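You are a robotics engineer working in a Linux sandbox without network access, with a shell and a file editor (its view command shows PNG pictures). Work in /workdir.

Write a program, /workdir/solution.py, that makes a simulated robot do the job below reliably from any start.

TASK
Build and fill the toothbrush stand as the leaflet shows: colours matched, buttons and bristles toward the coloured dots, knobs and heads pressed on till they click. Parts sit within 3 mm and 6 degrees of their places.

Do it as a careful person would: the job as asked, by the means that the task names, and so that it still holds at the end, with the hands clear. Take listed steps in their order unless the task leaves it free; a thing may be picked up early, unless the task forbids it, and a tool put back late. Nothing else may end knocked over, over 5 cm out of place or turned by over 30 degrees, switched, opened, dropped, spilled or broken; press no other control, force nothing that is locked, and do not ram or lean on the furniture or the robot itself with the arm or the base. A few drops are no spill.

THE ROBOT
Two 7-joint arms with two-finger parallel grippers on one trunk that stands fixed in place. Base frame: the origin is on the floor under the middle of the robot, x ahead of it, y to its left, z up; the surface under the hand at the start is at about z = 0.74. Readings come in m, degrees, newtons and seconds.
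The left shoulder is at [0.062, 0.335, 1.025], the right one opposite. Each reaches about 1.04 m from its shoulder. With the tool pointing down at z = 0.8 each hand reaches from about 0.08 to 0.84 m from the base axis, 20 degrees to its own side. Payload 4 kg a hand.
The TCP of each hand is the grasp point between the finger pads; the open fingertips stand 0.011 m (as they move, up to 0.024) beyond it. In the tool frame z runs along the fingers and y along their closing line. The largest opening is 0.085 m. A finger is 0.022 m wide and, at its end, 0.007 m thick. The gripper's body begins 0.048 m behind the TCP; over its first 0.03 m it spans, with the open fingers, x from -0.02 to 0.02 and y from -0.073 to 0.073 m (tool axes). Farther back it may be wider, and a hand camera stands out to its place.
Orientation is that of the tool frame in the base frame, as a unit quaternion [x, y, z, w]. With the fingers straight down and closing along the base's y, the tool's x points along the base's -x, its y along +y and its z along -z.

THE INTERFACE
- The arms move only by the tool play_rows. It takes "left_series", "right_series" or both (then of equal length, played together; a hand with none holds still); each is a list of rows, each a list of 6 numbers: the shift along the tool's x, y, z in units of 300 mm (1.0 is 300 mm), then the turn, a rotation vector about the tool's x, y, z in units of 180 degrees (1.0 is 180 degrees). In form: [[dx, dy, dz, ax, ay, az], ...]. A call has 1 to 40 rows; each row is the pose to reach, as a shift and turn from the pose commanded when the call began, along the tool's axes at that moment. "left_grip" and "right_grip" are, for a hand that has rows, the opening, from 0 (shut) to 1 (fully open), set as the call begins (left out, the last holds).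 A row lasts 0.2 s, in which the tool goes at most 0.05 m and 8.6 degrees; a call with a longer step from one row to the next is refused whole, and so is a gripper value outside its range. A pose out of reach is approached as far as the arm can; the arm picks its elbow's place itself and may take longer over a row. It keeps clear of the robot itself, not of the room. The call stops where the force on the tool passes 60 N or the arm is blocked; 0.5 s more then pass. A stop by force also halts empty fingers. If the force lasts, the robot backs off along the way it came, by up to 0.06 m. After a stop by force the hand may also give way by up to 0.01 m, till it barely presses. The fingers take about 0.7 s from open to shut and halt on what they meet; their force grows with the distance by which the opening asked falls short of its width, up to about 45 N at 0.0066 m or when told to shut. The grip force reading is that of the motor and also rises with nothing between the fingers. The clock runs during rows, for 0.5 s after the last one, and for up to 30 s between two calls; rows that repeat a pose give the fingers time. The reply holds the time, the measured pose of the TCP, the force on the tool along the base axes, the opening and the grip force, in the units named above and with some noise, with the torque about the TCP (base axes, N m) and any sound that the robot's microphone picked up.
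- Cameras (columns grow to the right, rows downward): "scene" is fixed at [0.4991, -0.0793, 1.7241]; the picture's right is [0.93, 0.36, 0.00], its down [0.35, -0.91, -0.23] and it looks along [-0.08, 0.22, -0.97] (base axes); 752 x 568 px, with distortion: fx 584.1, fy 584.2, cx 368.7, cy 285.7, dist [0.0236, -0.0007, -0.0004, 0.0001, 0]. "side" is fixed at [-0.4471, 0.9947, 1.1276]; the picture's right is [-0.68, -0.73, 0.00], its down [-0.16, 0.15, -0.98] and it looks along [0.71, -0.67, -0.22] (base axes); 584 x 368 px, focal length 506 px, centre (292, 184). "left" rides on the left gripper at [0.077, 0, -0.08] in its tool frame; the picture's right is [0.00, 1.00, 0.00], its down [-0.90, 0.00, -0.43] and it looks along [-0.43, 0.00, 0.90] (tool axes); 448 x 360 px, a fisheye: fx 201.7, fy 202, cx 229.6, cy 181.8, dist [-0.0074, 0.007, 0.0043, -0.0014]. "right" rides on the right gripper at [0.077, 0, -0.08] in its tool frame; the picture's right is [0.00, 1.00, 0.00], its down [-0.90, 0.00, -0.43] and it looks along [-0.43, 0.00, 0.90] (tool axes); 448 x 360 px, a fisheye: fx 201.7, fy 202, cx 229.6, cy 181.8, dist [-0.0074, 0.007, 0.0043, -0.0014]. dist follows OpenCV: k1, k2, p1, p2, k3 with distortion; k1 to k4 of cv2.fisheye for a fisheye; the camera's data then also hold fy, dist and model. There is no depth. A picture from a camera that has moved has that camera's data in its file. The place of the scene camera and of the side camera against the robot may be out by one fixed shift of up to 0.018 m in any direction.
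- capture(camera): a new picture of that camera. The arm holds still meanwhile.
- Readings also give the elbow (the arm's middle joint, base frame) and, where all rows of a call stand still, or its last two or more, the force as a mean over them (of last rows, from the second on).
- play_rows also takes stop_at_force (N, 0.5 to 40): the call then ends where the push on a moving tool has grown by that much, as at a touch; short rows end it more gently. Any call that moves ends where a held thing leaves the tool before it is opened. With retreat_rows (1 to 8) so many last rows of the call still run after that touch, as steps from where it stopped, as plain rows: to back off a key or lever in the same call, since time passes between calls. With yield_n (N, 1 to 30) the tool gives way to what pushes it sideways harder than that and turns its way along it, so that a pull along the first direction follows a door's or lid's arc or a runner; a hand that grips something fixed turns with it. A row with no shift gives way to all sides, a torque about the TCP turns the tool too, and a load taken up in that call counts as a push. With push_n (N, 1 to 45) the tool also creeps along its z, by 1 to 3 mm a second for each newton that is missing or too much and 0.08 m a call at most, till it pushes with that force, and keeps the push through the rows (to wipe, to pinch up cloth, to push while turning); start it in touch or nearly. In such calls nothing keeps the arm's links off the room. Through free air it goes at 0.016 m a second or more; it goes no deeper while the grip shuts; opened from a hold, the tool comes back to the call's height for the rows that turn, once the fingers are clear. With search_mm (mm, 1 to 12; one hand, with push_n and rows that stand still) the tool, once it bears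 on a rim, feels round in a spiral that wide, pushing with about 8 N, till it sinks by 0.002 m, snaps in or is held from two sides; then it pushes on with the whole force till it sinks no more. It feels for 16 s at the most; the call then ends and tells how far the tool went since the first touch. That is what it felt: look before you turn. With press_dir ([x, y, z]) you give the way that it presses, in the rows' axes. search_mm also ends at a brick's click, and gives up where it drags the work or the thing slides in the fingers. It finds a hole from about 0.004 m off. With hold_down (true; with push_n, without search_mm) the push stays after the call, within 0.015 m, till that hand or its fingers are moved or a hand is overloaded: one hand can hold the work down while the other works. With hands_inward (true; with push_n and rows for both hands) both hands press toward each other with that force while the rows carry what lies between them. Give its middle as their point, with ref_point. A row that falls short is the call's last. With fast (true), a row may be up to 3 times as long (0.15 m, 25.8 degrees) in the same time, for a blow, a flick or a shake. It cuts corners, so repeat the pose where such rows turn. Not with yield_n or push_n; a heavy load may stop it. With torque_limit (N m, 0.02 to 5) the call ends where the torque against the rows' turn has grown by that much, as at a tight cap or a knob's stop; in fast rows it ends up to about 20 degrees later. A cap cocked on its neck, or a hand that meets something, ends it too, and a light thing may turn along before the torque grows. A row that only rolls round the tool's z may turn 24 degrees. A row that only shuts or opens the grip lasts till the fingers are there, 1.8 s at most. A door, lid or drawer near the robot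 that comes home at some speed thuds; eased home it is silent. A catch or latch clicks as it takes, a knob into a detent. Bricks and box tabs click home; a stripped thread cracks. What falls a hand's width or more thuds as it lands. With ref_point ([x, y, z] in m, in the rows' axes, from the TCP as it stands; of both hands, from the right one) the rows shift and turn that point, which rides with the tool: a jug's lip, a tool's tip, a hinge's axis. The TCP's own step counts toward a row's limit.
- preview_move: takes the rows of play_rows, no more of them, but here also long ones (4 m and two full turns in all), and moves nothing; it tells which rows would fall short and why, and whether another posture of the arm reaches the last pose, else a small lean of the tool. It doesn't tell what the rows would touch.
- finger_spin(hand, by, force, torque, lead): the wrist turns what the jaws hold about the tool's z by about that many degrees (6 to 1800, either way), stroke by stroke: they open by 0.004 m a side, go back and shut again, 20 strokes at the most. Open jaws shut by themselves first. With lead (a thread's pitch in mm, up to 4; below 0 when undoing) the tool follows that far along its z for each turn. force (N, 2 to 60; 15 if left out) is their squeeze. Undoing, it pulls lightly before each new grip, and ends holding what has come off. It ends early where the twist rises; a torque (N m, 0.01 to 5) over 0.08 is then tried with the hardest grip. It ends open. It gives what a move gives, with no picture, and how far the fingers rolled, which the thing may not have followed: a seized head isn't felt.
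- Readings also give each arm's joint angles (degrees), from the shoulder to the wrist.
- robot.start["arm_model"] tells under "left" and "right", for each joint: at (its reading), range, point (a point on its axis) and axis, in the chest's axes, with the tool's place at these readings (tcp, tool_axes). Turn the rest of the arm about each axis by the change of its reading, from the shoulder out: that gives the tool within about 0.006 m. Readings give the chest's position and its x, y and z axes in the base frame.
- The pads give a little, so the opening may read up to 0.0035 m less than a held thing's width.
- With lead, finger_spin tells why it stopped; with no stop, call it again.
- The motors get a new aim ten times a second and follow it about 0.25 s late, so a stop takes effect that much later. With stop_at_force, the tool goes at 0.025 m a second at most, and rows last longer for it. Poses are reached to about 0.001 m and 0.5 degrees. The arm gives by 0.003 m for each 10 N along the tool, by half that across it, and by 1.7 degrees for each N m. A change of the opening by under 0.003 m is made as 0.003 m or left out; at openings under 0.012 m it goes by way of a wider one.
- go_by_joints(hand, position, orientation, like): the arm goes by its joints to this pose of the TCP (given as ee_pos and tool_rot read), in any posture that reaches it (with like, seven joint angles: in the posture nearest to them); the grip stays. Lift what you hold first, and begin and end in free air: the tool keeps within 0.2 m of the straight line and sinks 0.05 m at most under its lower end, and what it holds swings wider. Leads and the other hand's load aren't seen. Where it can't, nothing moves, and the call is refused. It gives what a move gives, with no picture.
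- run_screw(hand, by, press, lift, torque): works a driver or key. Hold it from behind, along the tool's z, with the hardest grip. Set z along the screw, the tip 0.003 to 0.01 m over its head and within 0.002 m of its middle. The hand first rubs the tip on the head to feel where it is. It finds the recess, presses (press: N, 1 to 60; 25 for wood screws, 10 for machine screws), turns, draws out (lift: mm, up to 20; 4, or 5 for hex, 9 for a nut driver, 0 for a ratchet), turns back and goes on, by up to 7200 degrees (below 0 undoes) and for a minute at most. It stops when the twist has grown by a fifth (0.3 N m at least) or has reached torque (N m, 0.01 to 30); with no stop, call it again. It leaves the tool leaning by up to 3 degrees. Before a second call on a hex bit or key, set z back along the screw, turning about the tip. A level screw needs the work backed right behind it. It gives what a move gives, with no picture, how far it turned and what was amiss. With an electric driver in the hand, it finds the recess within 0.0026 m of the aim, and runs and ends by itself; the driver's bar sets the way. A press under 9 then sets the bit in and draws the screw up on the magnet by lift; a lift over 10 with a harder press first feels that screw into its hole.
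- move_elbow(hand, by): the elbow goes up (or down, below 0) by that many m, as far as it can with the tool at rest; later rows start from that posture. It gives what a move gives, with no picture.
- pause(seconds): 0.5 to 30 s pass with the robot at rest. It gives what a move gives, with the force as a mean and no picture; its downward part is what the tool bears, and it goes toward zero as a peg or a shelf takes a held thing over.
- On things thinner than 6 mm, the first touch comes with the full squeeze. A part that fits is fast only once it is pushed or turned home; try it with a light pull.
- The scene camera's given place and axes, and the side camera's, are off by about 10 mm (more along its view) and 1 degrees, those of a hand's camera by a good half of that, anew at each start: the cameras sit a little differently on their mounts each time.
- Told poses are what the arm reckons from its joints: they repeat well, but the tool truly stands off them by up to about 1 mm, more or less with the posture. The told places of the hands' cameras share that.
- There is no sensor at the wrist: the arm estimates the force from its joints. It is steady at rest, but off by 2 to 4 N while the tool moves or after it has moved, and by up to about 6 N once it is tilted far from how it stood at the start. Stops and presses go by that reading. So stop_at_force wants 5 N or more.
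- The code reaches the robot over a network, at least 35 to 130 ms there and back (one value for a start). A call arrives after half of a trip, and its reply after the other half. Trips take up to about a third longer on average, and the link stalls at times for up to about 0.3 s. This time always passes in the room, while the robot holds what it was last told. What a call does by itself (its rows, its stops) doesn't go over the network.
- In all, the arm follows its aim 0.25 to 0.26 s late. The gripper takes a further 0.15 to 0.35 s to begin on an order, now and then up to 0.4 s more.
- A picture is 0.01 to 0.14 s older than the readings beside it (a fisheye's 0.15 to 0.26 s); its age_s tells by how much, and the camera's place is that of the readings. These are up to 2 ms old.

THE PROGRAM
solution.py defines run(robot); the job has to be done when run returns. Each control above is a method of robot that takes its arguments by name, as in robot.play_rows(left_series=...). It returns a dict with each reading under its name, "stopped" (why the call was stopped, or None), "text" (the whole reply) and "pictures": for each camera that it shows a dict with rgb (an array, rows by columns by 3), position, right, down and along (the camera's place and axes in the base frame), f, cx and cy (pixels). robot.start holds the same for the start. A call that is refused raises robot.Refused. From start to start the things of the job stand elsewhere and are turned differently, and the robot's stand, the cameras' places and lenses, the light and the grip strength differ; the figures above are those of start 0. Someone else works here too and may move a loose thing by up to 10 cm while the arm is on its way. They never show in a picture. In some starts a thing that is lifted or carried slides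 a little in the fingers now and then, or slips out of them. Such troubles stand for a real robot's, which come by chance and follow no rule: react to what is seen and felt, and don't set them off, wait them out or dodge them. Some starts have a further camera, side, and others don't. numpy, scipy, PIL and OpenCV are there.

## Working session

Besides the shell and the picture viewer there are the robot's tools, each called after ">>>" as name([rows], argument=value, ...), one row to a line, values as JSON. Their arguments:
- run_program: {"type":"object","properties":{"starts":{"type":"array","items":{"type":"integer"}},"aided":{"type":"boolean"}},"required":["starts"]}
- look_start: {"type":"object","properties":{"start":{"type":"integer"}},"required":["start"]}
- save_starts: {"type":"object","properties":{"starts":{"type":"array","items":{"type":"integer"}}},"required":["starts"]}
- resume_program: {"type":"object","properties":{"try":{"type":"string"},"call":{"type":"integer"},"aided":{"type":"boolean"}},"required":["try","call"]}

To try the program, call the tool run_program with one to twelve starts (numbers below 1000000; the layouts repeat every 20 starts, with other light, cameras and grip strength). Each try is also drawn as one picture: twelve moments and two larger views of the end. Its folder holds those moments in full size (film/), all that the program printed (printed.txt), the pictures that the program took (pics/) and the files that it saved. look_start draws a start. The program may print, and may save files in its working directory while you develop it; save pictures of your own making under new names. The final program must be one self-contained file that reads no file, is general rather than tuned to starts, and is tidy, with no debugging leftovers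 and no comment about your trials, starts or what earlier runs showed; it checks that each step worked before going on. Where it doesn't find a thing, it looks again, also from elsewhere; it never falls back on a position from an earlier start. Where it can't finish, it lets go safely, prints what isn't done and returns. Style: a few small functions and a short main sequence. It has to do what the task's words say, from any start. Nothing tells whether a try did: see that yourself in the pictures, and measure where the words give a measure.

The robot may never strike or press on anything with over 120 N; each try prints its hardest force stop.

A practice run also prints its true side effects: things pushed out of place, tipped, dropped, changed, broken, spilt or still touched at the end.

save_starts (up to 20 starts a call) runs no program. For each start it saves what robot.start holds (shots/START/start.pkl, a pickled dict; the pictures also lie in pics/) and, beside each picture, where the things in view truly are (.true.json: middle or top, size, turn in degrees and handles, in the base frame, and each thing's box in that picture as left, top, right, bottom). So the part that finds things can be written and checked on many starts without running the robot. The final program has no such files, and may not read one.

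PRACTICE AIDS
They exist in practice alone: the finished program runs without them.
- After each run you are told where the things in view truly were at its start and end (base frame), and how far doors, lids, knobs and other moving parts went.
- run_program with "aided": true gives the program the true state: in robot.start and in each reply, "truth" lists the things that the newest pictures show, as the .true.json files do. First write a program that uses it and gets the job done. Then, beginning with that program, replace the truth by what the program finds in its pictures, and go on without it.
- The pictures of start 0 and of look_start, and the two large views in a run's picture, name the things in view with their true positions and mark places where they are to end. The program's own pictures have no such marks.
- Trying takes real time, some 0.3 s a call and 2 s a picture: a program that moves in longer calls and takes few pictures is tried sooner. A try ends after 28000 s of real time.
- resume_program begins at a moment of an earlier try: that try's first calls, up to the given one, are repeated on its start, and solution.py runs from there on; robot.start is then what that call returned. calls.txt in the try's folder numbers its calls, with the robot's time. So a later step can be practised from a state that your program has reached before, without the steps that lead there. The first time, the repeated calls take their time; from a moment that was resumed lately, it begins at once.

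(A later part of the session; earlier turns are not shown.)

```bash
cd /workdir && cat src/a_head.py src/b_view.py src/c_base.py
```

```text
"""Build and fill the toothbrush stand, guided by the two hand cameras."""
import itertools
from collections import namedtuple
from contextlib import contextmanager, suppress

import cv2
import numpy as np
from numpy.linalg import inv, norm
from scipy.optimize import least_squares
from scipy.spatial import cKDTree
from scipy.spatial.transform import Rotation

MM = 1e-3
TABLE = 0.74
UP = np.array([0.0, 0.0, 1.0])
STANDING, ORIGIN = np.eye(4), np.zeros((1, 3))
COLOURS = ("red", "green", "blue", "purple")
# Middle and half width of each hue in degrees, and its least saturation.
HUES = {"red": (2, 20, 0.3), "wood": (36, 13, 0.2), "yellow": (57, 14, 0.45), "green": (118, 42, 0.2),
        "teal": (178, 25, 0.25), "blue": (222, 22, 0.25), "purple": (270, 28, 0.2)}


class Trouble(Exception):
    """A step did not work."""


class Lost(Trouble):
    """A part is nowhere to be seen."""


class Blocked(Trouble):
    """No hand can take a part to where it is to go."""


# ------------------------------------------------------------------ geometry
# A pose is a 4 x 4 matrix. Angles are in degrees.

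def wrap(angle, period=360):
    return (angle + period / 2) % period - period / 2


def unit(v):
    return v / (norm(v, axis=-1, keepdims=True) + 1e-12)


def bearing(v):
    return np.degrees(np.arctan2(v[1], v[0]))


def rigid(position, rotation):
    pose = np.eye(4)
    pose[:3, :3], pose[:3, 3] = rotation.as_matrix(), position
    return pose


def upright(position=(0, 0, 0), yaw=0):
    return rigid(position, Rotation.from_euler("z", yaw, degrees=True))


def raised(pose, by):
    return upright(by * UP) @ pose


def nudged(pose, x, pivot):
    """The pose after a shift x[:3] and a turn x[3:] in the axes of the pivot."""
    return pivot @ rigid(x[:3], Rotation.from_rotvec(x[3:], degrees=True)) @ inv(pivot) @ pose


def variants(pose, pivot, *ranges):
    """The pose after each mix of these shifts (mm) and turns in the axes of the pivot, and the mixes."""
    mixes = np.array(list(itertools.product(*ranges)), float)
    steps = np.tile(np.eye(4), (len(mixes), 1, 1))
    steps[:, :3, :3], steps[:, :3, 3] = Rotation.from_rotvec(mixes[:, 3:], degrees=True).as_matrix(), mixes[:, :3] * MM
    return pivot @ steps @ inv(pivot) @ pose, mixes


def apply(pose, points):
    return points @ pose[:3, :3].T + pose[:3, 3]


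def spot_of(pose):
    return pose[:3, 3]


def yaw_of(pose):
    return bearing(pose[:3, 0])


def tilt_of(pose):
    """0 for a thing that stands, 90 for one that leans or lies and 180 for one that is upside down."""
    return 0 if pose[2, 2] > 0.97 else 90 if pose[2, 2] > -0.5 else 180


def lies(pose):
    return abs(pose[2, 2]) < 0.5


def chunks(rows):
    return np.array_split(rows, len(rows) // 8000 + 1)


def grid(middle, half, step):
    x, y = (np.linspace(-h, h, round(2 * h / step) + 1) for h in np.broadcast_to(half, 2))
    return np.stack(np.broadcast_arrays(x[:, None], y, 0.0), -1).reshape(-1, 3) + middle


# ------------------------------------------------------------------ pictures

class View:
    """A hand camera's picture, with the pose of the camera and of the fingers."""

    def __init__(self, picture, mount, gains, hand, opening):
        self.rgb = picture["rgb"].astype(np.float32) * gains.astype(np.float32)
        axes = np.array([picture[k] for k in ("right", "down", "along")]).T
        self.told = rigid(picture["position"], Rotation.from_matrix(axes))
        self.focal = np.array([picture["f"], picture["fy"]], np.float32)
        self.centre = np.array([picture["cx"], picture["cy"]], np.float32)
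        self.dist = np.array([*picture["dist"][::-1], 1], np.float32)
        self.glare = np.clip((cv2.blur(picture["rgb"][..., 0].astype(np.float32), (3, 3)) - 215) / 35, 0, 1)
        self.hand, self.maps = hand, {}
        self.remount(mount)
        rows, columns = np.indices(self.rgb.shape[:2])
        self.free = (rows > 3) & (np.hypot(columns - picture["cx"], rows - picture["cy"]) < 1.04 * picture["f"])
        boxes = [itertools.product((x0, x1), side * np.linspace(y0, y1, 4), np.linspace(z0, z1, 4))
                 for side in (-1, 1) for x0, x1, y0, y1, z0, z1 in hand_boxes(opening)[:4]]
        self.free = self.free_of([apply(hand, np.array(list(box)) * MM) for box in boxes])

    def remount(self, mount):
        """Correct the camera's told pose by a shift and a turn in its own axes."""
        pose = nudged(self.told, mount, self.told)
        self.eye, self.axes = spot_of(pose), pose[:3, :3]

    def project(self, points):
        q = (points - self.eye.astype(points.dtype)) @ self.axes.astype(points.dtype)
        off = np.hypot(q[..., 0], q[..., 1]) + 1e-9
        angle = np.arctan2(off, q[..., 2])
        return q[..., :2] * (angle * np.polyval(self.dist, angle * angle) / off)[..., None] * self.focal + self.centre

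    def free_of(self, bodies):
        """The mask of the usable pixels that none of the bodies covers; each is given by points on it."""
        free = self.free.astype(np.uint8)
        for points in bodies:
            cv2.fillConvexPoly(free, cv2.convexHull(self.project(points).round().astype(np.int32)), 0)
        return free

    def shows(self, pixels, bodies=()):
        free = self.free_of(bodies) if bodies else self.free
        return sample(free, pixels.reshape(len(pixels), -1, 2), cv2.INTER_NEAREST).reshape(pixels.shape[:-1])

    def map(self, name):
        """How strongly each pixel has a colour, or is on an edge. For white, pale and pink only differences count."""
        if name not in self.maps:
            smooth = cv2.GaussianBlur(self.rgb, (0, 0), 0.6) + 4
            hue, saturation, _ = cv2.split(cv2.cvtColor(smooth, cv2.COLOR_RGB2HSV))
            if name == "white":
                self.maps[name] = 2.2 * np.log(np.maximum(smooth.min(2), 45)) - 3 * np.maximum(saturation, 0.12)
            elif name == "pale":
                self.maps[name] = np.maximum(self.map("white"), np.percentile(self.map("white")[self.free > 0], 60))
            elif name == "pink":
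                self.maps[name] = 5 * np.log(np.minimum(smooth[..., 0], 1.1 * smooth[..., 2]) / smooth[..., 1])
            elif name == "edge":
                slope = norm(np.gradient(np.log(smooth[..., 1] + 30)), axis=0)
                self.maps[name] = 1.5 * cv2.GaussianBlur(np.tanh(14 * slope), (0, 0), 0.7)
            else:
                middle, width, least = HUES[name]
                if name == "wood":  # glare makes it pale and yellow
                    middle, width, least = middle + 11 * self.glare, width + 14 * self.glare, least - 0.06 * self.glare
                self.maps[name] = (np.clip(3 * (1 - abs(wrap(hue - middle)) / width), 0, 1)
                                   * np.clip(2 * saturation / least - 1, 0, 1))
        return self.maps[name]


def sample(image, pixels, how=cv2.INTER_LINEAR):
    return cv2.remap(image, pixels.astype(np.float32), None, how, borderMode=cv2.BORDER_REPLICATE)


def white_balance(picture):
    """Channel gains that make the table grey."""
    pixels = picture["rgb"][20:200, 100:350].reshape(-1, 3).astype(float)
    grey = np.median(pixels[(np.ptp(pixels, axis=1) < 0.25 * pixels.max(1)) & (pixels.max(1) > 40)], axis=0)
    return grey.mean() / grey


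def hand_boxes(opening):
    """The bulk of one half of the hand as boxes (x0, x1, y0, y1, z0, z1), in mm in the tool's frame."""
    gap = opening / MM / 2
    tip = np.interp(gap, [10, 19, 27.5, 35, 42.5], [24, 23, 20.5, 16.5, 11])
    wide = min(gap + 38, 74)
    return np.array([[-11, 11, gap, gap + 9, -13, tip], [-11, 11, gap, gap + 20, -13, -2],
                     [-14, 14, gap, wide, -50, -12], [-20, 20, 0, wide, -83, -48],
                     [0, 101, 0, 25, -115, -78], [-56, 79, 0, 46, -330, -83]])


# Rough search. A probe is a colour, a point that has it and a point nearby that has not, in mm.

def contrast(view, probes, poses, round_=False):
    """How well the probes fit at each pose, and what share of them the picture shows.

    Those of a round thing are first turned until their x axis points away from the camera.
    """
    spots, axes = poses[:, :3, 3].astype(np.float32), poses[:, :3, :3].transpose(0, 2, 1).astype(np.float32)
    if round_:
        axes[:, 1] = unit(np.cross(axes[:, 2], spots - view.eye))
        axes[:, 0] = np.cross(axes[:, 1], axes[:, 2])
    score, seen = 0, 0
    for colour in sorted({probe[0] for probe in probes}):
        pairs = np.array([probe[1:] for probe in probes if probe[0] == colour], np.float32) * MM
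        inner, outer = (view.project(spots[:, None] + pairs[:, k] @ axes) for k in (0, 1))
        shown = view.shows(inner) & view.shows(outer)
        step = sample(view.map(colour), inner) - sample(view.map(colour), outer)
        score, seen = score + (np.clip(step, -0.5, 1) * shown).sum(1), seen + shown.sum(1)
    return score / len(probes), seen / len(probes)


def rate(views, probes, spots, stance=STANDING, round_=True):
    """The probes' mean fit over the pictures that show them, for a thing that has this stance at each spot."""
    if not len(spots):
        return np.zeros(0)
    poses = stance + np.pad(spots[..., None], ((0, 0), (0, 1), (3, 0)))
    score, seen = np.hstack([np.sum([contrast(view, probes, chunk, round_) for view in views], 0)
                             for chunk in chunks(poses)])
    return score / (np.maximum(seen, 0.8) + 0.1 * (len(views) - 1))


def peaks(spots, scores, count, apart):
    """The indices of the best spots, best first."""
    scores, found = scores.copy(), []
    for _ in range(count):
        found.append(scores.argmax())
        scores[norm(spots - spots[found[-1]], axis=1) < apart] = -1
    return found


def best_poses(views, probes, spots, stances=(STANDING,), round_=True):
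    """Up to four poses at which the probes fit well, the best first."""
    if not len(spots):
        return []
    scores = np.array([rate(views, probes, spots, stance, round_) for stance in stances])
    return [upright(spots[k]) @ stances[scores[:, k].argmax()] for k in peaks(spots, scores.max(0), 4, 0.007)
            if scores[:, k].max() > max(0.27, 0.7 * scores.max())]


def disc_probes(colour, inner, outer, height, count=8):
    return [(colour, (inner * np.cos(a), inner * np.sin(a), height), (outer * np.cos(a), outer * np.sin(a), height))
            for a in np.arange(count) * 2 * np.pi / count]


def rod_probes(colour, inner, outer, *heights):
    return [(colour, (0, side * inner, h), (0, side * outer, h)) for h in heights for side in (-1, 1)]


def end_probes(colour, inner, outer, height):
    """Probes across the far rim of a top or, with radii below zero, the near rim of a foot."""
    return [(colour, (x * inner, y * inner, height), (x * outer, y * outer, height))
            for x, y in ((0.8, -0.6), (1, 0), (0.8, 0.6))]


# Fine fit. An outline is an array of rows (point, tangent), in mm.

def ring(radius, height, middle=(0, 0), facing=0, span=360, count=24):
    a = np.radians(facing + span * ((np.arange(count) + 0.5) / count - 0.5))
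    c, s = np.cos(a), np.sin(a)
    return np.column_stack([middle[0] + radius * c, middle[1] + radius * s, height + 0 * a, -s, c, 0 * a])


def arc(eye, radius, height, count=8):
    """The half of a ring toward the eye or, with a radius below zero, away from it."""
    return ring(radius, height, facing=bearing(eye), span=140, count=count)


def badge(x, height, radius, facing=0, span=360, count=10):
    """A ring that stands upright across the x axis."""
    return ring(radius, x, (0, height), facing, span, count)[:, [2, 0, 1, 5, 3, 4]]


def line(start, end, count=8):
    start, end = np.array(start, float), np.array(end, float)
    share = np.linspace(0.12, 0.88, count)[:, None]
    return np.hstack([start + share * (end - start), np.tile(unit(end - start), (count, 1))])


def rectangle(half_x, half_y, height, count=6):
    corners = [(x * half_x, y * half_y, height) for x, y in ((1, 1), (-1, 1), (-1, -1), (1, -1))]
    return np.vstack([line(corners[k - 1], corners[k], count) for k in range(4)])


def flanks(eye, *profile):
    """The two sides of a round shaft with this profile of (radius, height) pairs, as seen from eye."""
    rows = []
    for low, high in zip(profile, profile[1:]):
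        spread = np.degrees(np.arccos(min(1, low[0] / np.hypot(*eye[:2]))))
        for side in (upright(yaw=bearing(eye) + a) for a in (-spread, spread)):
            rows.append(line(*(apply(side, np.array([r, 0, h])) for r, h in (low, high)), 4))
    return np.vstack(rows)


def posed(outline, pose):
    return apply(pose, outline[:, :3] * MM), outline[:, 3:] @ pose[:3, :3].T


def find_edges(view, points, tangents, reach):
    """For each point the nearest strong edge across the tangent: its pixel, normal, weight and visibility."""
    pixels = view.project(points)
    normals = unit(view.project(points + 1e-4 * tangents) - pixels) @ [[0, 1], [-1, 0]]
    steps = np.arange(-reach - 1, reach + 1.01, 0.25)
    profile = sample(view.rgb, pixels[:, None] + steps[:, None] * normals[:, None], cv2.INTER_CUBIC)
    slope = norm(profile[:, 6:] - profile[:, :-6], axis=2) / (profile.mean((1, 2))[:, None] + 40)
    before, here, after = slope[:, :-2], slope[:, 1:-1], slope[:, 2:]
    steps = steps[4:-4]
    merit = here * (here >= before) * (here >= after) * np.exp(-0.5 * (steps / reach) ** 2)
    best = np.arange(len(points)), merit.argmax(1)
    shift = steps[best[1]] + 0.125 * (before[best] - after[best]) / (before[best] - 2 * here[best] + after[best] - 1e-9)
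    weights = np.clip(merit[best] / 0.15 - 0.3, 0, 1)
    return pixels + np.clip(shift, -reach, reach)[:, None] * normals, normals, weights, view.shows(pixels)


def fit_edges(views, model, guess, spread, reaches=(3, 2, 1.5)):
    """Move a model onto the pictures' edges. model(view, x) gives points and tangents.

    spread tells how far each parameter may be from its guess. Returns the parameters and the
    share of the visible outline that then lies on an edge.
    """
    guess, spread = np.array(guess, float), np.array(spread, float)
    x = guess

    def misses(x):
        return np.concatenate([((v.project(model(v, x)[0]) - pixels) * normals).sum(1)
                               for v, (pixels, normals, _, _) in zip(views, found)])

    def residuals(x, scale):
        robust = scale * np.arctan(misses(x) * weights * shown / scale)
        return np.r_[robust, 0.4 * (x - guess) / spread]

    for reach in reaches:
        found = [find_edges(v, *model(v, x), reach) for v in views]
        weights, shown = (np.concatenate([f[k] for f in found]) for k in (2, 3))
        x = least_squares(residuals, x, x_scale=spread, max_nfev=8, args=(0.35 * reach,)).x
    return x, ((abs(misses(x)) < 0.9) * weights * shown).sum() / max(shown.sum(), 0.4 * len(shown))


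def fit_pose(views, outline, guess, spread, pivot=None, reaches=(3, 2, 1.5)):
    """Fit the pose of outline(eye); spread is in mm and degrees, in the axes of the pivot."""
    pivot = guess if pivot is None else pivot
    lines = {view: outline(apply(inv(guess), view.eye) / MM) for view in views}
    x, support = fit_edges(views, lambda view, x: posed(lines[view], nudged(guess, x, pivot)), np.zeros(6),
                           np.multiply(spread, [MM, MM, MM, 1, 1, 1]), reaches)
    return nudged(guess, x, pivot), support


def agreement(view, outline, poses):
    """How well an outline lies on a picture's edges at each of these poses."""
    points, tangents = (rows @ poses[:, :3, :3].transpose(0, 2, 1) for rows in (outline[:, :3] * MM, outline[:, 3:]))
    pixels = view.project(points + poses[:, None, :3, 3])
    normals = unit(view.project(points + poses[:, None, :3, 3] + 1e-4 * tangents) - pixels) @ [[0, 1], [-1, 0]]
    inner, outer = (sample(view.rgb, pixels + side * normals) for side in (-0.8, 0.8))
    return (np.tanh(6 * norm(inner - outer, axis=2) / ((inner + outer).mean(2) + 80)) * view.shows(pixels)).mean(1)


# ------------------------------------------------------------------ the base and the leaflet
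# The base's frame, in mm: origin in the middle of its top, x toward the back, y along it.

BASE_HEIGHT = 0.018
STATIONS = (-78, -26, 26, 78)
POST_SITES = (128, -128)
FRONT_X, DOT_X, BACK_X = -30.6, 8, 36
FRONT_POCKETS = {"beaker": (85, 26.25), "timer": (-80, 15.9), "tube": (0, 15.1)}
BASE_TOP = grid([0, 0, 0], (66, 148), 10) * MM
DOTS = np.array([[DOT_X, y, 0, 0, 0, 0] for y in STATIONS])
BASE_MARKS = np.vstack([ring(5.6, 0.9, (DOT_X, y), count=16) for y in STATIONS]
                       + [ring(radius, 0, (FRONT_X, y)) for y, radius in FRONT_POCKETS.values()]
                       + [rectangle(66.5, 149, 0, 10) + [0.6, 0, 0, 0, 0, 0]]
                       + [ring(19.9, 0, (BACK_X, y)) for y in STATIONS])


def row_pose(dots):
    """A pose in the middle of a row of dots, with its y along them and toward the left."""
    along = np.linalg.svd(dots - dots.mean(0))[2][0]
    return upright(dots.mean(0), wrap(bearing(along) - 90, 180))


def dot_rows(view, middle, half, step):
    """What may be the row of four dots in the wood, as one picture shows it; the likeliest first."""
    def misfit(row):
        dots = spots[row]
        ideal = apply(row_pose(dots), np.outer(STATIONS, [0, MM, 0]))
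        return norm(dots - ideal, axis=1).max() + 0.012 * (1 - scores[row].min())

    spots = grid([*middle[:2], TABLE + BASE_HEIGHT], half, step)
    scores = rate([view], disc_probes("wood", 9, 0, 0, 6) + disc_probes("wood", 18, 2, 0, 6), spots)
    holes = sorted(peaks(spots, scores, 14, 0.02), key=lambda k: spots[k, 1])
    rows = sorted(map(list, itertools.combinations(holes, 4)), key=misfit)
    return [spots[row] for row in rows[:4] if misfit(row) < 0.013]


def base_in(view, middle):
    """The base's rough pose, where a picture shows its dots and its edges round that spot; else None."""
    for dots in dot_rows(view, middle, (0.25, 0.35), 0.003):
        base = row_pose(dots) @ upright([-DOT_X * MM, 0, 0])
        if fit_pose([view], lambda eye: BASE_MARKS, base, (3, 3, 4, 0.5, 0.5, 2))[1] > 0.5:
            return base
    return None


def read_stations(views, base):
    """Each colour's place along the base."""
    dots = apply(base, DOTS[:, :3] * MM)
    scores = {colour: rate(views, disc_probes(colour, 2, 9, 0), dots) for colour in COLOURS}
    order = max(itertools.permutations(COLOURS), key=lambda order: sum(scores[c][k] for k, c in enumerate(order)))
    return dict(zip(order, STATIONS))


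def calibrate(views, base):
    """Solve the camera's mount and the base's pose from several pictures of the bare base; None if they disagree."""
    def model(view, x, outline):
        view.remount(x[:6])
        return posed(outline, upright(x[6:9], x[9]))

    def misses(x):
        return np.ravel([view.project(model(view, x, DOTS)[0]) - pixels for view, pixels in seen])

    seen = [(view, view.project(dots)) for view in views
            for dots in dot_rows(view, spot_of(base), (0.07, 0.12), 0.001)[:1]]
    if len(seen) < 4:
        return None
    guess = np.r_[np.zeros(6), spot_of(base), yaw_of(base)]
    spread = np.array([0.005] * 3 + [0.6] * 3 + [0.01, 0.01, 0.005, 2])
    x = least_squares(lambda x: np.r_[misses(x), (x - guess) / spread], guess, loss="soft_l1", x_scale=spread).x
    x, support = fit_edges([view for view, _ in seen], lambda view, x: model(view, x, BASE_MARKS), x, spread)
    for view in views:
        view.remount(x[:6])
    return (x[:6], upright(x[6:9], x[9])) if support > 0.5 else None


def on_leaflet(share, y):
    """The point of the leaning leaflet at that share of its height, in mm from the middle of its foot."""
    return 159 * share, y, 6 + 256 * share


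def find_leaflet(views, base):
    """The pose of the leaflet's foot, or None where none stands behind the base."""
    probes = [("white", on_leaflet(0.05, y), (-16, y, 0)) for y in np.linspace(-190, 190, 6)]
    probes += [("white", on_leaflet(share, 198 * side), on_leaflet(share, 226 * side))
               for share in (0.1, 0.3, 0.5, 0.7) for side in (-1, 1)]
    spots = grid([*spot_of(base)[:2] + [0.27, 0], TABLE], (0.15, 0.35), 0.01)
    poses = best_poses(views, probes, spots, [upright(yaw=yaw) for yaw in range(-40, 41, 4)], False)
    edges = np.vstack([line(on_leaflet(0, -210), on_leaflet(0, 210), 16)]
                      + [line(on_leaflet(0, y), on_leaflet(0.7, y)) for y in (-210, 210)])
    return fit_pose(views, lambda eye: edges, poses[0], (8, 8, 1, 1, 2, 3), reaches=(6, 3))[0] if poses else None
```

```bash
cd /workdir && cat src/d_parts.py
```

```text
# ------------------------------------------------------------------ the parts
# Each in its own frame, in mm: origin in the middle of its foot, z up, its face toward -x.
#
# steps: its bulk as (radius, height) pairs. rest, rack: the heights of its foot and of its rack at the start.
# pinch, depth: the pads take it at that height, so far beyond the TCP. width, gape: between the shut and open pads.
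# grips: the hand's yaws that suit it. period: the turn after which it is as good as before.
# seat: the height of its foot over the base's top. lead: how far above the seat it first meets the stand.
# slack: so near to its seat it is surely on its way in.

Kind = namedtuple("Kind", "steps rest rack pinch depth width gape grips period seat lead slack")
ANY, AHEAD = range(-180, 180, 15), range(-40, 41, 10)
KINDS = {
    "cup": Kind([(19, 22)], 0, 0, 17.5, 19, 38, 56, ANY, 15, -10, 10, 3.5),
    "post": Kind([(14, 82), (6, 104)], 4, 14, 67, 9, 22, 34, (-180, -90, 0, 90), 90, -10, 10, 3.5),
    "rail": Kind([(147, 10)], 0, 0, 7, 19, 44, 54, (-90, 90), 180, 72, 22, 5),
    "knob": Kind([(13, 21)], 0, 0, 13, 18, 26, 44, ANY, 15, 82, 12, 7),
    "handle": Kind([(13, 118), (11, 133), (8, 141), (2, 158)], 4, 26, 106, 16, 26, 38, AHEAD, 360, -5.5, 88, 5),
    "head": Kind([(10, 75)], 9, 8, 68, 4, 13.5, 25.5, (0, 180), 360, 134.5, 18, 11),
    "beaker": Kind([(28, 72)], 0, 0, 70, 8, 55, 73, ANY, 15, -10, 10, 3.5),
    "timer": Kind([(15, 80)], 0, 0, 74, -4, 30, 48, ANY, 15, -10, 10, 3.5),
    "tube": Kind([(20, 110)], 0, 0, 105, -7, 35, 53, (0, 180), 360, -10, 10, 3.5),
}
TIGHT_GRIPS = {"handle": (-150, -120, -90, -65, 65, 90, 120, 150, 180), "head": (-90, 90)}  # for lack of room
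LEANS = range(-40, 41, 8)
FALLEN_LEANS = [side * lean for lean in (20, 45, 50, 65, 85, 95, 115, 135, 158) for side in (-1, 1)] + [180]

# The cones that it is made of, the main one first: a colour (None for its own), and the radius and height at each end.
PROFILES = {
    "cup": [(None, 18.3, 0, 19, 22)],
    "post": [("wood", 11, 12, 11, 82), ("wood", 6, 84, 6, 104)],
    "rail": [("wood", 5, 0, 5, 10)],
    "knob": [("pale", 13, 0, 13, 19)],
    "handle": [(None, 12.7, 14, 11.7, 132), (None, 12.4, 0, 12.4, 7),
               ("pale", 10.6, 132, 8, 140), ("pale", 2.2, 145, 2.2, 157)],
    "head": [(None, 7, 0, 3.3, 50), ("pale", 6.5, 60, 6.5, 73)],
    "beaker": [("pale", 24.9, 0, 27.5, 72)],
    "timer": [("yellow", 14.8, 0, 14.8, 12), ("yellow", 14.8, 68, 14.8, 80)],
    "tube": [("teal", 13.6, 0, 13.6, 19), ("pale", 17, 65, 20.3, 110)],
}


class Part:
    def __init__(self, name, colour=None):
        self.name, self.colour, self.kind = name, colour, KINDS[name]
        self.length, self.opening = self.kind.steps[-1][1], self.kind.gape * MM
        self.pose = self.site = self.hold = None  # hold: its pose in the frame of the hand that has it
        self.placed, self.loose, self.tried = False, name in ("knob", "head"), []

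    def __str__(self):
        return f"{self.colour} {self.name}" if self.colour else self.name

    def grip(self, yaw=0, lean=0, height=None):
        """The hand's pose in its frame when it takes it at that height. A head is thicker toward its bristles."""
        middle = np.array([-2.8 * (self.name == "head" and yaw % 180 == 90), 0, height or self.kind.pinch]) * MM
        return hand_pose([*middle, yaw, lean, 0]) @ upright([0, 0, -self.kind.depth * MM])

    def grips(self, fallen):
        """Its grips as (yaw, lean, height). A fallen part may be taken by its top, its foot or from the side."""
        if not fallen or self.name == "rail":
            yaws = *self.kind.grips, *TIGHT_GRIPS.get(self.name, ())
            return list(itertools.product(yaws, LEANS, [self.kind.pinch]))
        ends = [(lean, self.kind.pinch if abs(lean) < 90 else self.length - self.kind.pinch) for lean in FALLEN_LEANS]
        heights = np.linspace(0.2, 0.8, self.length // 25 + 1) * self.length
        sides = itertools.product((-110, -90, -70, 70, 90, 110), heights)
        return [(yaw, lean, height) for lean, height in (*ends, *sides) for yaw in ANY
                if self.name != "tube" or height < 80 or abs(lean) < 60]  # its flat end rolls out of a side grip

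    def bulk(self, pose=None):
        """Points on its upper surface and round its foot."""
        pose = self.pose if pose is None else pose
        if self.name == "rail":
            return apply(pose, grid([0, 0, 10], (22, 145), 10) * MM)
        steps = [(self.kind.steps[0][0], 0), *self.kind.steps]
        rings = [ring(r * share, h, count=int(4 + r * share)) for r, h in steps for share in (0.4, 1)]
        return posed(np.vstack(rings), pose)[0]

    def probes(self):
        colour = self.colour
        return {
            "cup": rod_probes(colour, 14, 24, 3, 19) + end_probes(colour, 14, 24, 22) + end_probes(colour, -14, -24, 0),
            "post": rod_probes("wood", 5, 18, 62, 78) + rod_probes("wood", 0, 13, 100) + end_probes("wood", 0, 12, 102),
            "rail": ([("wood", (16 * s, y, 10), (30 * s, y, 10)) for y in (-135, -52, 52, 135) for s in (-1, 1)]
                     + [("wood", (x, 139 * s, 10), (x, 153 * s, 10)) for x in (-12, 12) for s in (-1, 1)]
                     + [("wood", (0, y + 26 * np.sign(y), 10), (0, y, 10)) for y in STATIONS]),
            "knob": disc_probes("white", 8, 19, 18) + disc_probes("white", 0, 19, 20, 4),
            "handle": (rod_probes(colour, 7, 18, 45, 65, 85, 105) + rod_probes("white", 5, 14, 137)
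                       + [(colour, (-12, y, 124), (0, y, 140)) for y in (-3, 3)]),
            "head": (rod_probes(colour, 1, 10, 5, 14, 24) + end_probes(colour, -2, -11, 0)
                     + rod_probes("white", 2, 14, 70)),
            "beaker": disc_probes("white", 26, 32, 72, 10) + disc_probes("white", 26, 20, 72, 10),
            "timer": disc_probes("yellow", 10, 21, 80) + end_probes("yellow", -10, -20, 2),
            "tube": (rod_probes("teal", 8, 19, 8, 30) + end_probes("teal", -9, -19, 1)
                     + rod_probes("white", 0, 27, 70, 95) + [("red", (-13, y, 18), (-9, y, 60)) for y in (-4, 4)]),
        }[self.name]

    def likeness(self, view, poses):
        """How well the picture shows its colours at each of these poses."""
        return contrast(view, self.probes(), poses, self.name != "rail")[0]

    def body(self, eye):
        """The outline that does not depend on the way it faces."""
        return np.vstack({
            "cup": lambda: [ring(19, 22), ring(15.6, 22), arc(eye, 18.3, 0)],
            "post": lambda: [ring(4.6, 104, count=12), flanks(eye, (6, 88), (6, 102))],
            "rail": lambda: [ring(14, 10, (0, y), count=16) for y in STATIONS] + [rectangle(22, 145, 10, 10)],
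            "knob": lambda: [arc(eye, 13, 0), arc(eye, -11.3, 19, 10), flanks(eye, (13.2, 0), (13.2, 15))],
            "handle": lambda: [flanks(eye, (12.4, 40), (12.5, 80), (12.75, 105), (10.6, 132)), arc(eye, 10.6, 132),
                               arc(eye, -8, 140), flanks(eye, (2.2, 145), (2.2, 157)), arc(eye, -2.2, 157.3, 3)],
            "head": lambda: [flanks(eye, (6.8, 2), (6, 20), (3.4, 45)), arc(eye, 6.8, 0)],
            "beaker": lambda: [ring(27.5, 72), ring(24.3, 72), arc(eye, 24.9, 0), flanks(eye, (24.9, 0), (27, 60))],
            "timer": lambda: [ring(14.8, 80), arc(eye, 14.8, 68), arc(eye, 14.8, 12.5), arc(eye, 14.8, 0)],
            "tube": lambda: [arc(eye, 13.6, 0, 14), arc(eye, 13.6, 19), flanks(eye, (13.6, 0), (13.6, 16))],
        }[self.name]())

    def marks(self, eye):
        """The rest of the outline, as far as it is seen from eye: what tells the way it faces, and a held foot."""
        far = -np.sign(eye[0])
        rows = [np.empty((0, 6))]
        if self.name == "post":
            rows += [rectangle(10.5, 10.5, 82, 4)]
            for side in (upright(yaw=yaw) for yaw in range(0, 360, 90)):
                if apply(inv(side), eye)[0] > 14:
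                    edges = [line((10.5, y, 12), (10.5, y, 82), 5) for y in (-10.5, 10.5)]
                    edges += [line((10.5, y - 1, 12), (10.5, y + 1, 12), 2) for y in (-8.7, 8.7)]
                    rows += [np.vstack(edges) @ np.kron(np.eye(2), side[:3, :3].T)]
        if self.name == "handle" and abs(wrap(bearing(eye) - 180)) < 65:
            rows += [badge(-12.4, 113.5, 5.2, count=12)]
        if self.name == "handle" and self.hold is not None:
            rows += [arc(eye, 12.4, 6.5), arc(eye, 12.4, 13.8), flanks(eye, (12.3, 16), (12.4, 40))]
        if self.name == "head":
            rows += [badge(-11.3, 66.3, 6.5, 90 * -far, 150, 5), badge(4.3, 66.3, 6.5, 90 * far, 150, 5)]
            lean = unit(eye[1:] - [0, 66.3]) @ [[0, 6.5], [-6.5, 0]]
            rows += [line((-11.3, y, 66.3 + z), (4.3, y, 66.3 + z), 5) for y, z in (lean, -lean)]
        if self.name == "tube":
            rows += [line((1.4 * far, -22, 113), (1.4 * far, 22, 113), 12)]
            rows += [line((-1.4 * far, -20, 108.1), (-1.4 * far, 20, 108.1), 10)] * (self.hold is not None)
            rows += [line((0, 20.3 * side, 104), (0, 18.5 * side, 78), 4) for side in (-1, 1)]
        return np.vstack(rows)

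    def outline(self, eye):
        return np.vstack([self.body(eye), self.marks(eye)])

    def stance(self, tilt, heading=0):
        """Its pose at rest with that tilt on a level surface, with the middle of its main cone over the origin."""
        _, radius, low, _, high = PROFILES[self.name][0]
        turn = rigid([0, 0, 0], Rotation.from_euler("ZY", [heading, tilt], degrees=True))
        pose = turn @ upright(-(low + high) / 2 * MM * UP)
        return raised(pose, -apply(pose, np.array([(radius, 0, 0), (radius, 0, self.length)]) * MM)[:, 2].min())

    def pivot(self, pose):
        """A level frame in its middle, with x along it if it lies."""
        return upright(apply(pose, self.length / 2 * MM * UP), bearing(pose[:3, 2 * (tilt_of(pose) == 90)]))

    def fallen_probes(self, tilt):
        """Wood may lie on wood, so edges count too."""
        if self.name == "rail":
            return self.probes() + [("edge", (x, y, 10), (0, y + 26 * np.sign(y), 10))
                                    for y in STATIONS for x in (-22, -14, 14, 22)]
        if self.name == "post":
            return (rod_probes("wood", 7, 20, 25, 65) + rod_probes("wood", 2, 13, 97)
                    + [("wood", (0, 0, 5), (0, 0, -10))]
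                    + [("edge", (-11, y, h), (-11, 0, h)) for y in (-11, 11) for h in (20, 38, 56, 74)]
                    + [("edge", (-11, y, end), (-11, y, h)) for y in (-5, 5) for end, h in ((12, 22), (82, 72))])
        probes = [("pink", (0, y, 19), (0, y, 61)) for y in (-3, 0, 3)] * (self.name == "timer")  # its sand
        for colour, r0, h0, r1, h1 in PROFILES[self.name]:
            colour = colour or self.colour
            if tilt == 180:
                return disc_probes(colour, 0.7 * r0, r0 + 6, 0) + disc_probes(colour, 9, 0, 0) * (self.name == "knob")
            for radius, height in np.linspace((r0, h0 + 3), (r1, h1 - 3), 2 + (h1 - h0) // 30):
                probes += rod_probes(colour, max(radius - 3, radius / 2), radius + 4, height)
            probes += [(colour, (0, 0, h0 + 4), (0, 0, h0 - 4 - r0 / 2)),
                       (colour, (0, 0, h1 - 4), (0, 0, h1 + 4 + r1 / 2))]
        return probes

    def fallen_outline(self, eye):
        if self.name == "rail":
            return self.body(eye)
        rows = []
        if self.name == "post":
            faces = ((-11, -11, 11, 12, 82), (-8, -8, 8, 0, 12))
            rows += [line((x, y0, h), (x, y1, h), 4) for x, y0, y1, h0, h1 in faces for h in (h0, h1)[:1 + (h0 > 0)]]
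            rows += [line((x, y, h0), (x, y, h1), 2 + h0 // 2) for x, y0, y1, h0, h1 in faces for y in (y0, y1)]
        for _, r0, h0, r1, h1 in PROFILES[self.name][self.name == "post":]:
            if self.length < 30 and eye[2] < -np.hypot(*eye[:2]):
                return np.vstack([ring(r0, h0), arc(eye, r1, h1)] + [ring(6, 0)] * (self.name == "knob"))
            cone = np.linspace((r0, h0), (r1, h1), 2 + (h1 - h0) // 30)
            profile = [(13, 0), (13, 16), (10.5, 20.5)] if self.name == "knob" else cone
            rows += [arc(eye, *profile[0], 5), arc(eye, *profile[-1], 5), flanks(eye, *profile)]
        return np.vstack(rows)


def face(views, part, pose):
    """The pose turned to where the part's marks best fit the pictures."""
    turns = [pose @ upright(yaw=yaw) for yaw in range(0, part.kind.period, 4)]
    if part.name == "handle":
        button = [(part.colour, plain, (-12.4, 0, 113.5)) for plain in ((-11.2, 0, 125), (-12.5, 0, 94))]
        signs = [sum(contrast(view, button, turned[None])[0][0] - 0.2 for view in views
                     if abs(wrap(bearing(spot_of(pose) - view.eye) - yaw_of(turned))) < 60) for turned in turns]
        merits = sum(np.roll(signs, k) * (1 - abs(k) / 10) for k in range(-5, 6))
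    else:
        merits = [sum(agreement(view, part.marks(apply(inv(turned), view.eye) / MM), turned[None])[0] for view in views)
                  for turned in turns]
    pose = turns[np.argmax(merits)]
    if part.name == "tube":
        view = max(views, key=lambda v: abs(unit(apply(inv(pose), v.eye))[0]) / norm(v.eye - spot_of(pose)))
        if (apply(inv(pose), view.eye)[0] < 0) != shows_label(view, pose):
            pose = pose @ upright(yaw=180)
    return pose


def shows_label(view, pose):
    """Whether the side of the tube that is toward the camera bears print."""
    side = np.sign(apply(inv(pose), view.eye)[0])
    patch = np.array([[(side * (110 - h) / 6, y, h) for y in range(-9, 10)] for h in range(64, 92, 2)]) * MM
    light = sample(view.rgb[..., 0], view.project(apply(pose, patch))).mean(1)
    return np.ptp(light - np.linspace(light[0], light[-1], len(light))) > 0.12 * light.max()


def standing(views, part, spots, believed=None, rise=0.1):
    """Where the part may stand at these spots, or about rise mm higher or lower, as (merit, pose) pairs."""
    stances = [STANDING]
    if part.name == "rail":
        spots = spots[rate(views, disc_probes("wood", 6, 45, 10), spots) > 0.15]
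        stances = [upright(yaw=yaw) for yaw in range(-90, 90, 3)]
    guesses = best_poses(views, part.probes(), spots, stances, part.name != "rail")
    for guess in guesses + ([] if believed is None else [believed]):
        scores = [part.likeness(view, guess[None])[0] for view in views]
        best = [views[k] for k in np.argsort(scores)[-3:]]
        pose, support = fit_pose(best, part.body, guess, (3, 3, rise, 0.05, 0.05, 3 if part.name == "rail" else 0.01))
        for _ in range(2 * (part.name in ("post", "handle", "head", "tube"))):
            pose, support = fit_pose(best, part.outline, face(best, part, pose), (2, 2, rise, 0.05, 0.05, 5))
        if support > 0.55 and max(scores) > 0.1:
            yield support + 0.5 * np.mean(np.sort(scores)[-3:]) - 10 * abs(pose[2, 3] - guess[2, 3]), pose


def fallen_guesses(views, part, spots):
    """Rough poses in which the part may lie, lean or stand upside down at these spots."""
    colour, radius, low, _, high = PROFILES[part.name][0]
    choices = [(90, range(first, first + 90, 5)) for first in range(0, 360, 90)]
    choices += [(180, [0])] if part.length < 30 else [(25, range(0, 360, 20)), (50, range(0, 360, 12))]
    for tilt, headings in [(0, range(-90, 90, 3))] if part.name == "rail" else choices:
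        height = apply(part.stance(tilt), (low + high) / 2 * MM * UP)[2] / MM
        blob = disc_probes(colour or part.colour, 0, 90 if colour == "wood" else radius + 12, height)
        probes, stances = part.fallen_probes(tilt), [part.stance(tilt, heading) for heading in headings]
        rests = np.vstack([spots, spots + 0.018 * UP]) if 0 < tilt < 90 else spots
        for guess in best_poses(views, probes, rests[rate(views, blob, rests) > 0.2], stances, colour != "wood"):
            for steps in np.outer([1, 0.4], range(-2, 3)):
                turns = [0] if tilt == 90 else 5 * steps, 12 * steps, 3 * steps if tilt in (0, 90) else [0]
                poses, _ = variants(guess, part.pivot(guess), 5 * steps, 3 * steps, 6 * steps, *turns)
                guess = poses[rate(views, probes, ORIGIN, poses, colour != "wood").argmax()]
            yield guess


def fallen(views, part, guesses):
    """The guesses that the pictures bear out, as (merit, pose) pairs. In doubt a knob lies and the others stand."""
    for guess in guesses:
        free = 4 if len(views) > 1 else 0.3
        spread = 3, 3, free, 0.05 if lies(guess) else free, free, 4
        pose, support = fit_pose(views, part.fallen_outline, guess, spread, part.pivot(guess))
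        score = rate(views, part.fallen_probes(tilt_of(guess)), ORIGIN, pose, part.name not in ("post", "rail"))[0]
        if support > 0.5 and score > np.clip(1 - support, 0.18, 0.35):
            yield support + 0.5 * score + (0.1 if part.name == "knob" else -0.05), pose


def likeliest(choices):
    return max(choices, key=lambda choice: choice[0], default=(0, None))[1]
```

```bash
cd /workdir && cat src/e_arm.py
```

```text
# ------------------------------------------------------------------ the arms
# An aim is the TCP's place and its yaw, lean and roll from pointing straight down.

DOWN = Rotation.from_quat([0, 1, 0, 0])
PARK_JOINTS = [-12.5, 2, 0, 94.5, 0, 83.5, 122.5]
JOINT_GIVE = np.array([1.13e-3, 1.13e-3, 1.13e-3, 1.7e-3, 0, 0, 0])  # rad for each N m
UPPER_ARM, FOREARM, WRIST_BEND = 0.421, 0.315, 115
SPANS = (0.245, 0.728)  # from the shoulder to the wrist
ERROR_MOST = np.array([0.008, 0.008, 0.008, 1, 1, 1])
LOOSE_TOP, HIGH = TABLE + 0.115, TABLE + 0.32


def hand_pose(aim):
    return rigid(aim[:3], Rotation.from_euler("ZYX", aim[3:], degrees=True) * DOWN)


def wrist_of(hand):
    return spot_of(hand) - 0.309 * hand[:3, 2]


def headroom(spots, tops, hang, reach=0.1):
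    """For each spot the TCP's height at which the hand, and what hangs from it, clear everything."""
    away = np.maximum(norm(spots[:, None, :2] - tops[:, :2], axis=2) - reach, 0)
    return np.maximum((tops[:, 2] - 2 * away).max(1), LOOSE_TOP) + 0.015 + hang


def clearance(hand, opening, points):
    """The least distance between the hand's bulk and the points."""
    x0, x1, _, y1, z0, z1 = hand_boxes(opening).T
    x, y, z = apply(inv(hand), points).T[..., None] / MM
    outside = np.maximum([np.maximum(x0 - x, x - x1), abs(y) - y1, np.maximum(z0 - z, z - z1)], 0)
    return norm(outside, axis=0).min(initial=100) * MM


class Arm:
    def __init__(self, robot, side):
        self.robot, self.side, self.sign = robot, side, 1 if side == "left" else -1
        self.shoulder = np.array([0.06, 0.33 * self.sign, 1.025])
        self.home = np.array([0.38, 0.4 * self.sign, 1.1, 70 * self.sign, 0, 0])
        self.reply, self.aim, self.calls = robot.start, self.home, 0
        self.aim = self.aim_for(self.pose())
        self.mount, self.gains, self.clicked, self.border = np.zeros(6), None, False, np.inf

    def reading(self, name):
        return self.reply[f"{self.side}_{name}"]

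    def pose(self):
        return rigid(self.reading("ee_pos"), Rotation.from_quat(self.reading("tool_rot")))

    def holds(self):
        return self.reading("width") > 0.006 and self.reading("grasp_force") > 4

    def aim_for(self, hand):
        """The aim for a pose, with the yaw that lies within the wrist's range."""
        angles = (Rotation.from_matrix(hand[:3, :3]) * DOWN).as_euler("ZYX", degrees=True)
        middle = 0.9 * (bearing(wrist_of(hand) - self.shoulder) + 180 * self.sign) + 0.1 * self.aim[3]
        return np.r_[spot_of(hand), middle + wrap(angles[0] - middle), angles[1:]]

    def leeway(self, hand):
        """About how far the hand can go from this pose: toward the shoulder, away from it and to the arm's own side.

        The wrist has to stay bent inward from the forearm's line, or the elbow swings out.
        """
        wrist = wrist_of(hand) - self.shoulder
        span, out = norm(wrist), unit(wrist * [1, 1, 0])
        corner = np.arccos(np.clip((span ** 2 + FOREARM ** 2 - UPPER_ARM ** 2) / (2 * span * FOREARM), -1, 1))
        slope = np.arcsin(wrist[2] / span) - corner
        forearm = np.array([[np.cos(slope), np.sin(slope)], [np.sin(slope), -np.cos(slope)]]) @ [out, UP]
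        along, inward = forearm @ hand[:3, 2]
        return (min(span - SPANS[0], norm(wrist[:2]) - 0.15, 0.17 * (inward - 0.15)),
                min(SPANS[1] - span, 0.003 * (WRIST_BEND - np.degrees(np.arccos(along)))),
                self.border - self.sign * wrist_of(hand)[1])

    def within_reach(self, aim):
        """The aim, shifted and turned as far as it takes for the arm to get there with ease."""
        aim = np.array(aim, float)
        for _ in range(3):
            away = (wrist_of(hand_pose(aim)) - self.shoulder)[:2]
            outward, inward, across = np.maximum(0.015 - np.array(self.leeway(hand_pose(aim))), 0)
            aim[:2] += unit(away) * (outward - inward) - [0, self.sign * across]
            aim[3] = np.clip(aim[3], *(bearing(away) + 180 * self.sign + np.array([-165, 165])))
        return aim

    def elbow_room(self):
        """How far the elbow may still swing to the arm's own side, where a wall may be."""
        return self.border + 0.045 - self.sign * self.reading("elbow")[1]

    def error(self):
        error = self.aim_for(self.pose()) - self.aim
        return np.r_[error[:3], wrap(error[3:])]

    def order(self, control, **arguments):
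        try:
            return getattr(self.robot, control)(**arguments)
        except self.robot.Refused as refusal:
            raise Trouble(f"{control} is refused: {refusal}") from refusal

    def play(self, waypoints, opening=None, **options):
        """Go through the waypoints. Rows count from the commanded pose, so its estimate is kept up to date."""
        aims = []
        for a, b in zip([self.aim, *waypoints], waypoints):
            count = int(max(norm(b[:3] - a[:3]) / 0.04, norm(b[3:] - a[3:]) / 7.5)) + 1
            aims += list(np.linspace(a, b, count + 1)[1:])
        if opening is not None:
            options[f"{self.side}_grip"] = min(1.0, opening / 0.085)
        while aims:
            count = 22 if options else int(np.clip(self.elbow_room() / 0.025, 2, 22))
            chunk, aims = aims[:count], aims[count:]
            steps = [inv(hand_pose(self.aim)) @ hand_pose(aim) for aim in chunk]
            rows = [[*spot_of(step) / 0.3, *Rotation.from_matrix(step[:3, :3]).as_rotvec() / np.pi] for step in steps]
            self.reply, self.aim = self.order("play_rows", **{f"{self.side}_series": rows}, **options), chunk[-1]
            self.clicked |= "snap" in self.reply["text"]
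            if self.reply["stopped"] or "out of reach" in self.reply["text"]:
                self.aim, self.calls = self.aim + self.error(), 1
                if "left the tool" in self.reply["text"] and opening is None:
                    raise Trouble("it slipped out of the fingers")
                return
            if not options:
                if self.elbow_room() < 0.065:
                    self.reply, self.calls = self.order("move_elbow", hand=self.side, by=0.3), 0
                self.calls += 1
                self.aim = self.aim + max(0.15, 1 / self.calls) * np.clip(self.error(), -ERROR_MOST, ERROR_MOST)

    def go(self, *waypoints):
        """Move through free air."""
        self.play(waypoints)
        if self.reply["stopped"] or norm(spot_of(self.pose()) - waypoints[-1][:3]) > 0.008:
            raise Trouble(f"the {self.side} hand did not arrive: {self.reply['stopped'] or 'out of reach'}")

    def travel(self, hand, tops, hang=0.026, reach=0.1):
        """Go up, over everything on the way, and down to the pose; the way bends to stay within reach."""
        start, end = self.aim, self.aim_for(hand)
        reach += np.interp(max(abs(start[4]), abs(end[4])), [25, 45], [0, 0.07])
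        path = np.linspace(start, end, int(max(norm(end[:2] - start[:2]) / 0.035, abs(end[3] - start[3]) / 30)) + 2)
        for _ in range(5):
            path = np.array([path[0], *map(self.within_reach, path[1:-1]), path[-1]])
            heights = np.maximum(headroom(path, tops, hang, reach), path[:, 2])
            path[:, 2] = np.minimum(np.maximum.accumulate(heights), np.maximum.accumulate(heights[::-1])[::-1])
        self.go(*path, end)

    def rise(self, height):
        self.play([np.r_[self.aim[:2], max(self.aim[2], height), self.aim[3:]]])

    def feel(self, hand, step=0.005):
        """Go slowly toward the pose until something is touched; returns by how much the hand stays above it."""
        end = self.aim_for(hand)
        self.play(np.linspace(self.aim, end, int(norm(end[:3] - self.aim[:3]) / step) + 2)[1:], stop_at_force=7)
        return self.pose()[2, 3] - hand[2, 3]

    def grip(self, opening):
        self.play([self.aim], opening)

    def grip_gently(self):
        """Shut the fingers step by step until they hold."""
        for opening in np.arange(0.03, 0.005, -0.0035):
            self.grip(opening)
            if self.reading("grasp_force") > 12:
                return

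    def give(self):
        """How the TCP shifts and turns for each newton that pushes it up."""
        model = self.robot.start["arm_model"][self.side]
        frame, axes, points = np.eye(4), [], []
        angles = np.subtract(self.reading("joint angles"), model["at"])
        for axis, point, angle in zip(model["axis"], model["point"], angles):
            axes.append(frame[:3, :3] @ axis)
            points.append(apply(frame, np.array(point)))
            frame = frame @ nudged(np.eye(4), np.r_[0, 0, 0, np.multiply(axis, angle)], upright(point))
        jacobian = np.hstack([np.cross(axes, apply(frame, np.array(model["tcp"])) - points), axes]).T
        give = (jacobian * JOINT_GIVE) @ jacobian[2] + [0, 0, 0.3e-3, 0, 0, 0]
        return np.r_[give[:3], np.degrees(give[3:])]

    def press(self, most):
        """Press straight down, harder and harder, until something clicks. The aim leans against the arm's give."""
        start, give = self.pose(), self.give()
        for force in [*range(10, most + 1, 5), 0]:
            if force == 0 or not self.clicked:
                hand = raised(start, self.pose()[2, 3] - start[2, 3])
                self.play([self.aim_for(nudged(hand, -give * force, upright(spot_of(hand))))], stop_at_force=40)

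    def park(self):
        """Rise, go to the arm's own side and straighten its posture."""
        self.rise(HIGH)
        orientation = Rotation.from_matrix(hand_pose(self.home)[:3, :3]).as_quat()
        self.reply = self.order("go_by_joints", hand=self.side, position=list(self.home[:3]),
                                orientation=list(orientation), like=PARK_JOINTS)
        self.aim, self.calls = self.home, 3

    def look(self):
        self.reply = self.robot.pause(seconds=0.5)
        picture = self.robot.capture(camera=self.side)["pictures"][self.side]
        if self.gains is None:
            self.gains = white_balance(picture)
        return View(picture, self.mount, self.gains, self.pose(), self.reading("width"))

    def look_from(self, x, y, z, yaw=0, lean=0):
        """Take a picture from there; the yaw counts toward the arm's own side and grows if the wrist needs it."""
        least = self.sign * bearing([x, y] - self.shoulder[:2]) + 20
        self.play([np.array([x, y, z, self.sign * max(yaw, least), lean, 0])])
        return self.look()

    def strain(self, hand, opening, points, height):
        """How awkward a pose and the rise from it to that height are; infinite where they cannot be done."""
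        x, y, _ = wrist_of(hand)
        other_arm, trunk = min(self.sign * hand[1, 3] + 0.24, self.sign * y + 0.3), min(x - 0.1, np.hypot(x, y) - 0.22)
        room = min(*self.leeway(hand), *self.leeway(raised(hand, height - hand[2, 3])), other_arm, trunk)
        gap = clearance(hand, opening, points) if room > 0 else 0
        if gap < 0.001:
            return np.inf
        twist = abs(wrap(yaw_of(hand) + 180 - bearing(wrist_of(hand) - self.shoulder)))
        least = np.interp(hand[2, 2], [-0.85, -0.7], [20, 80])
        return 0.02 / min(room + 0.003, 0.08) + 0.02 / min(gap, 0.02) + max(0, least - twist) / 5 + 8 * abs(hand[2, 1])
```

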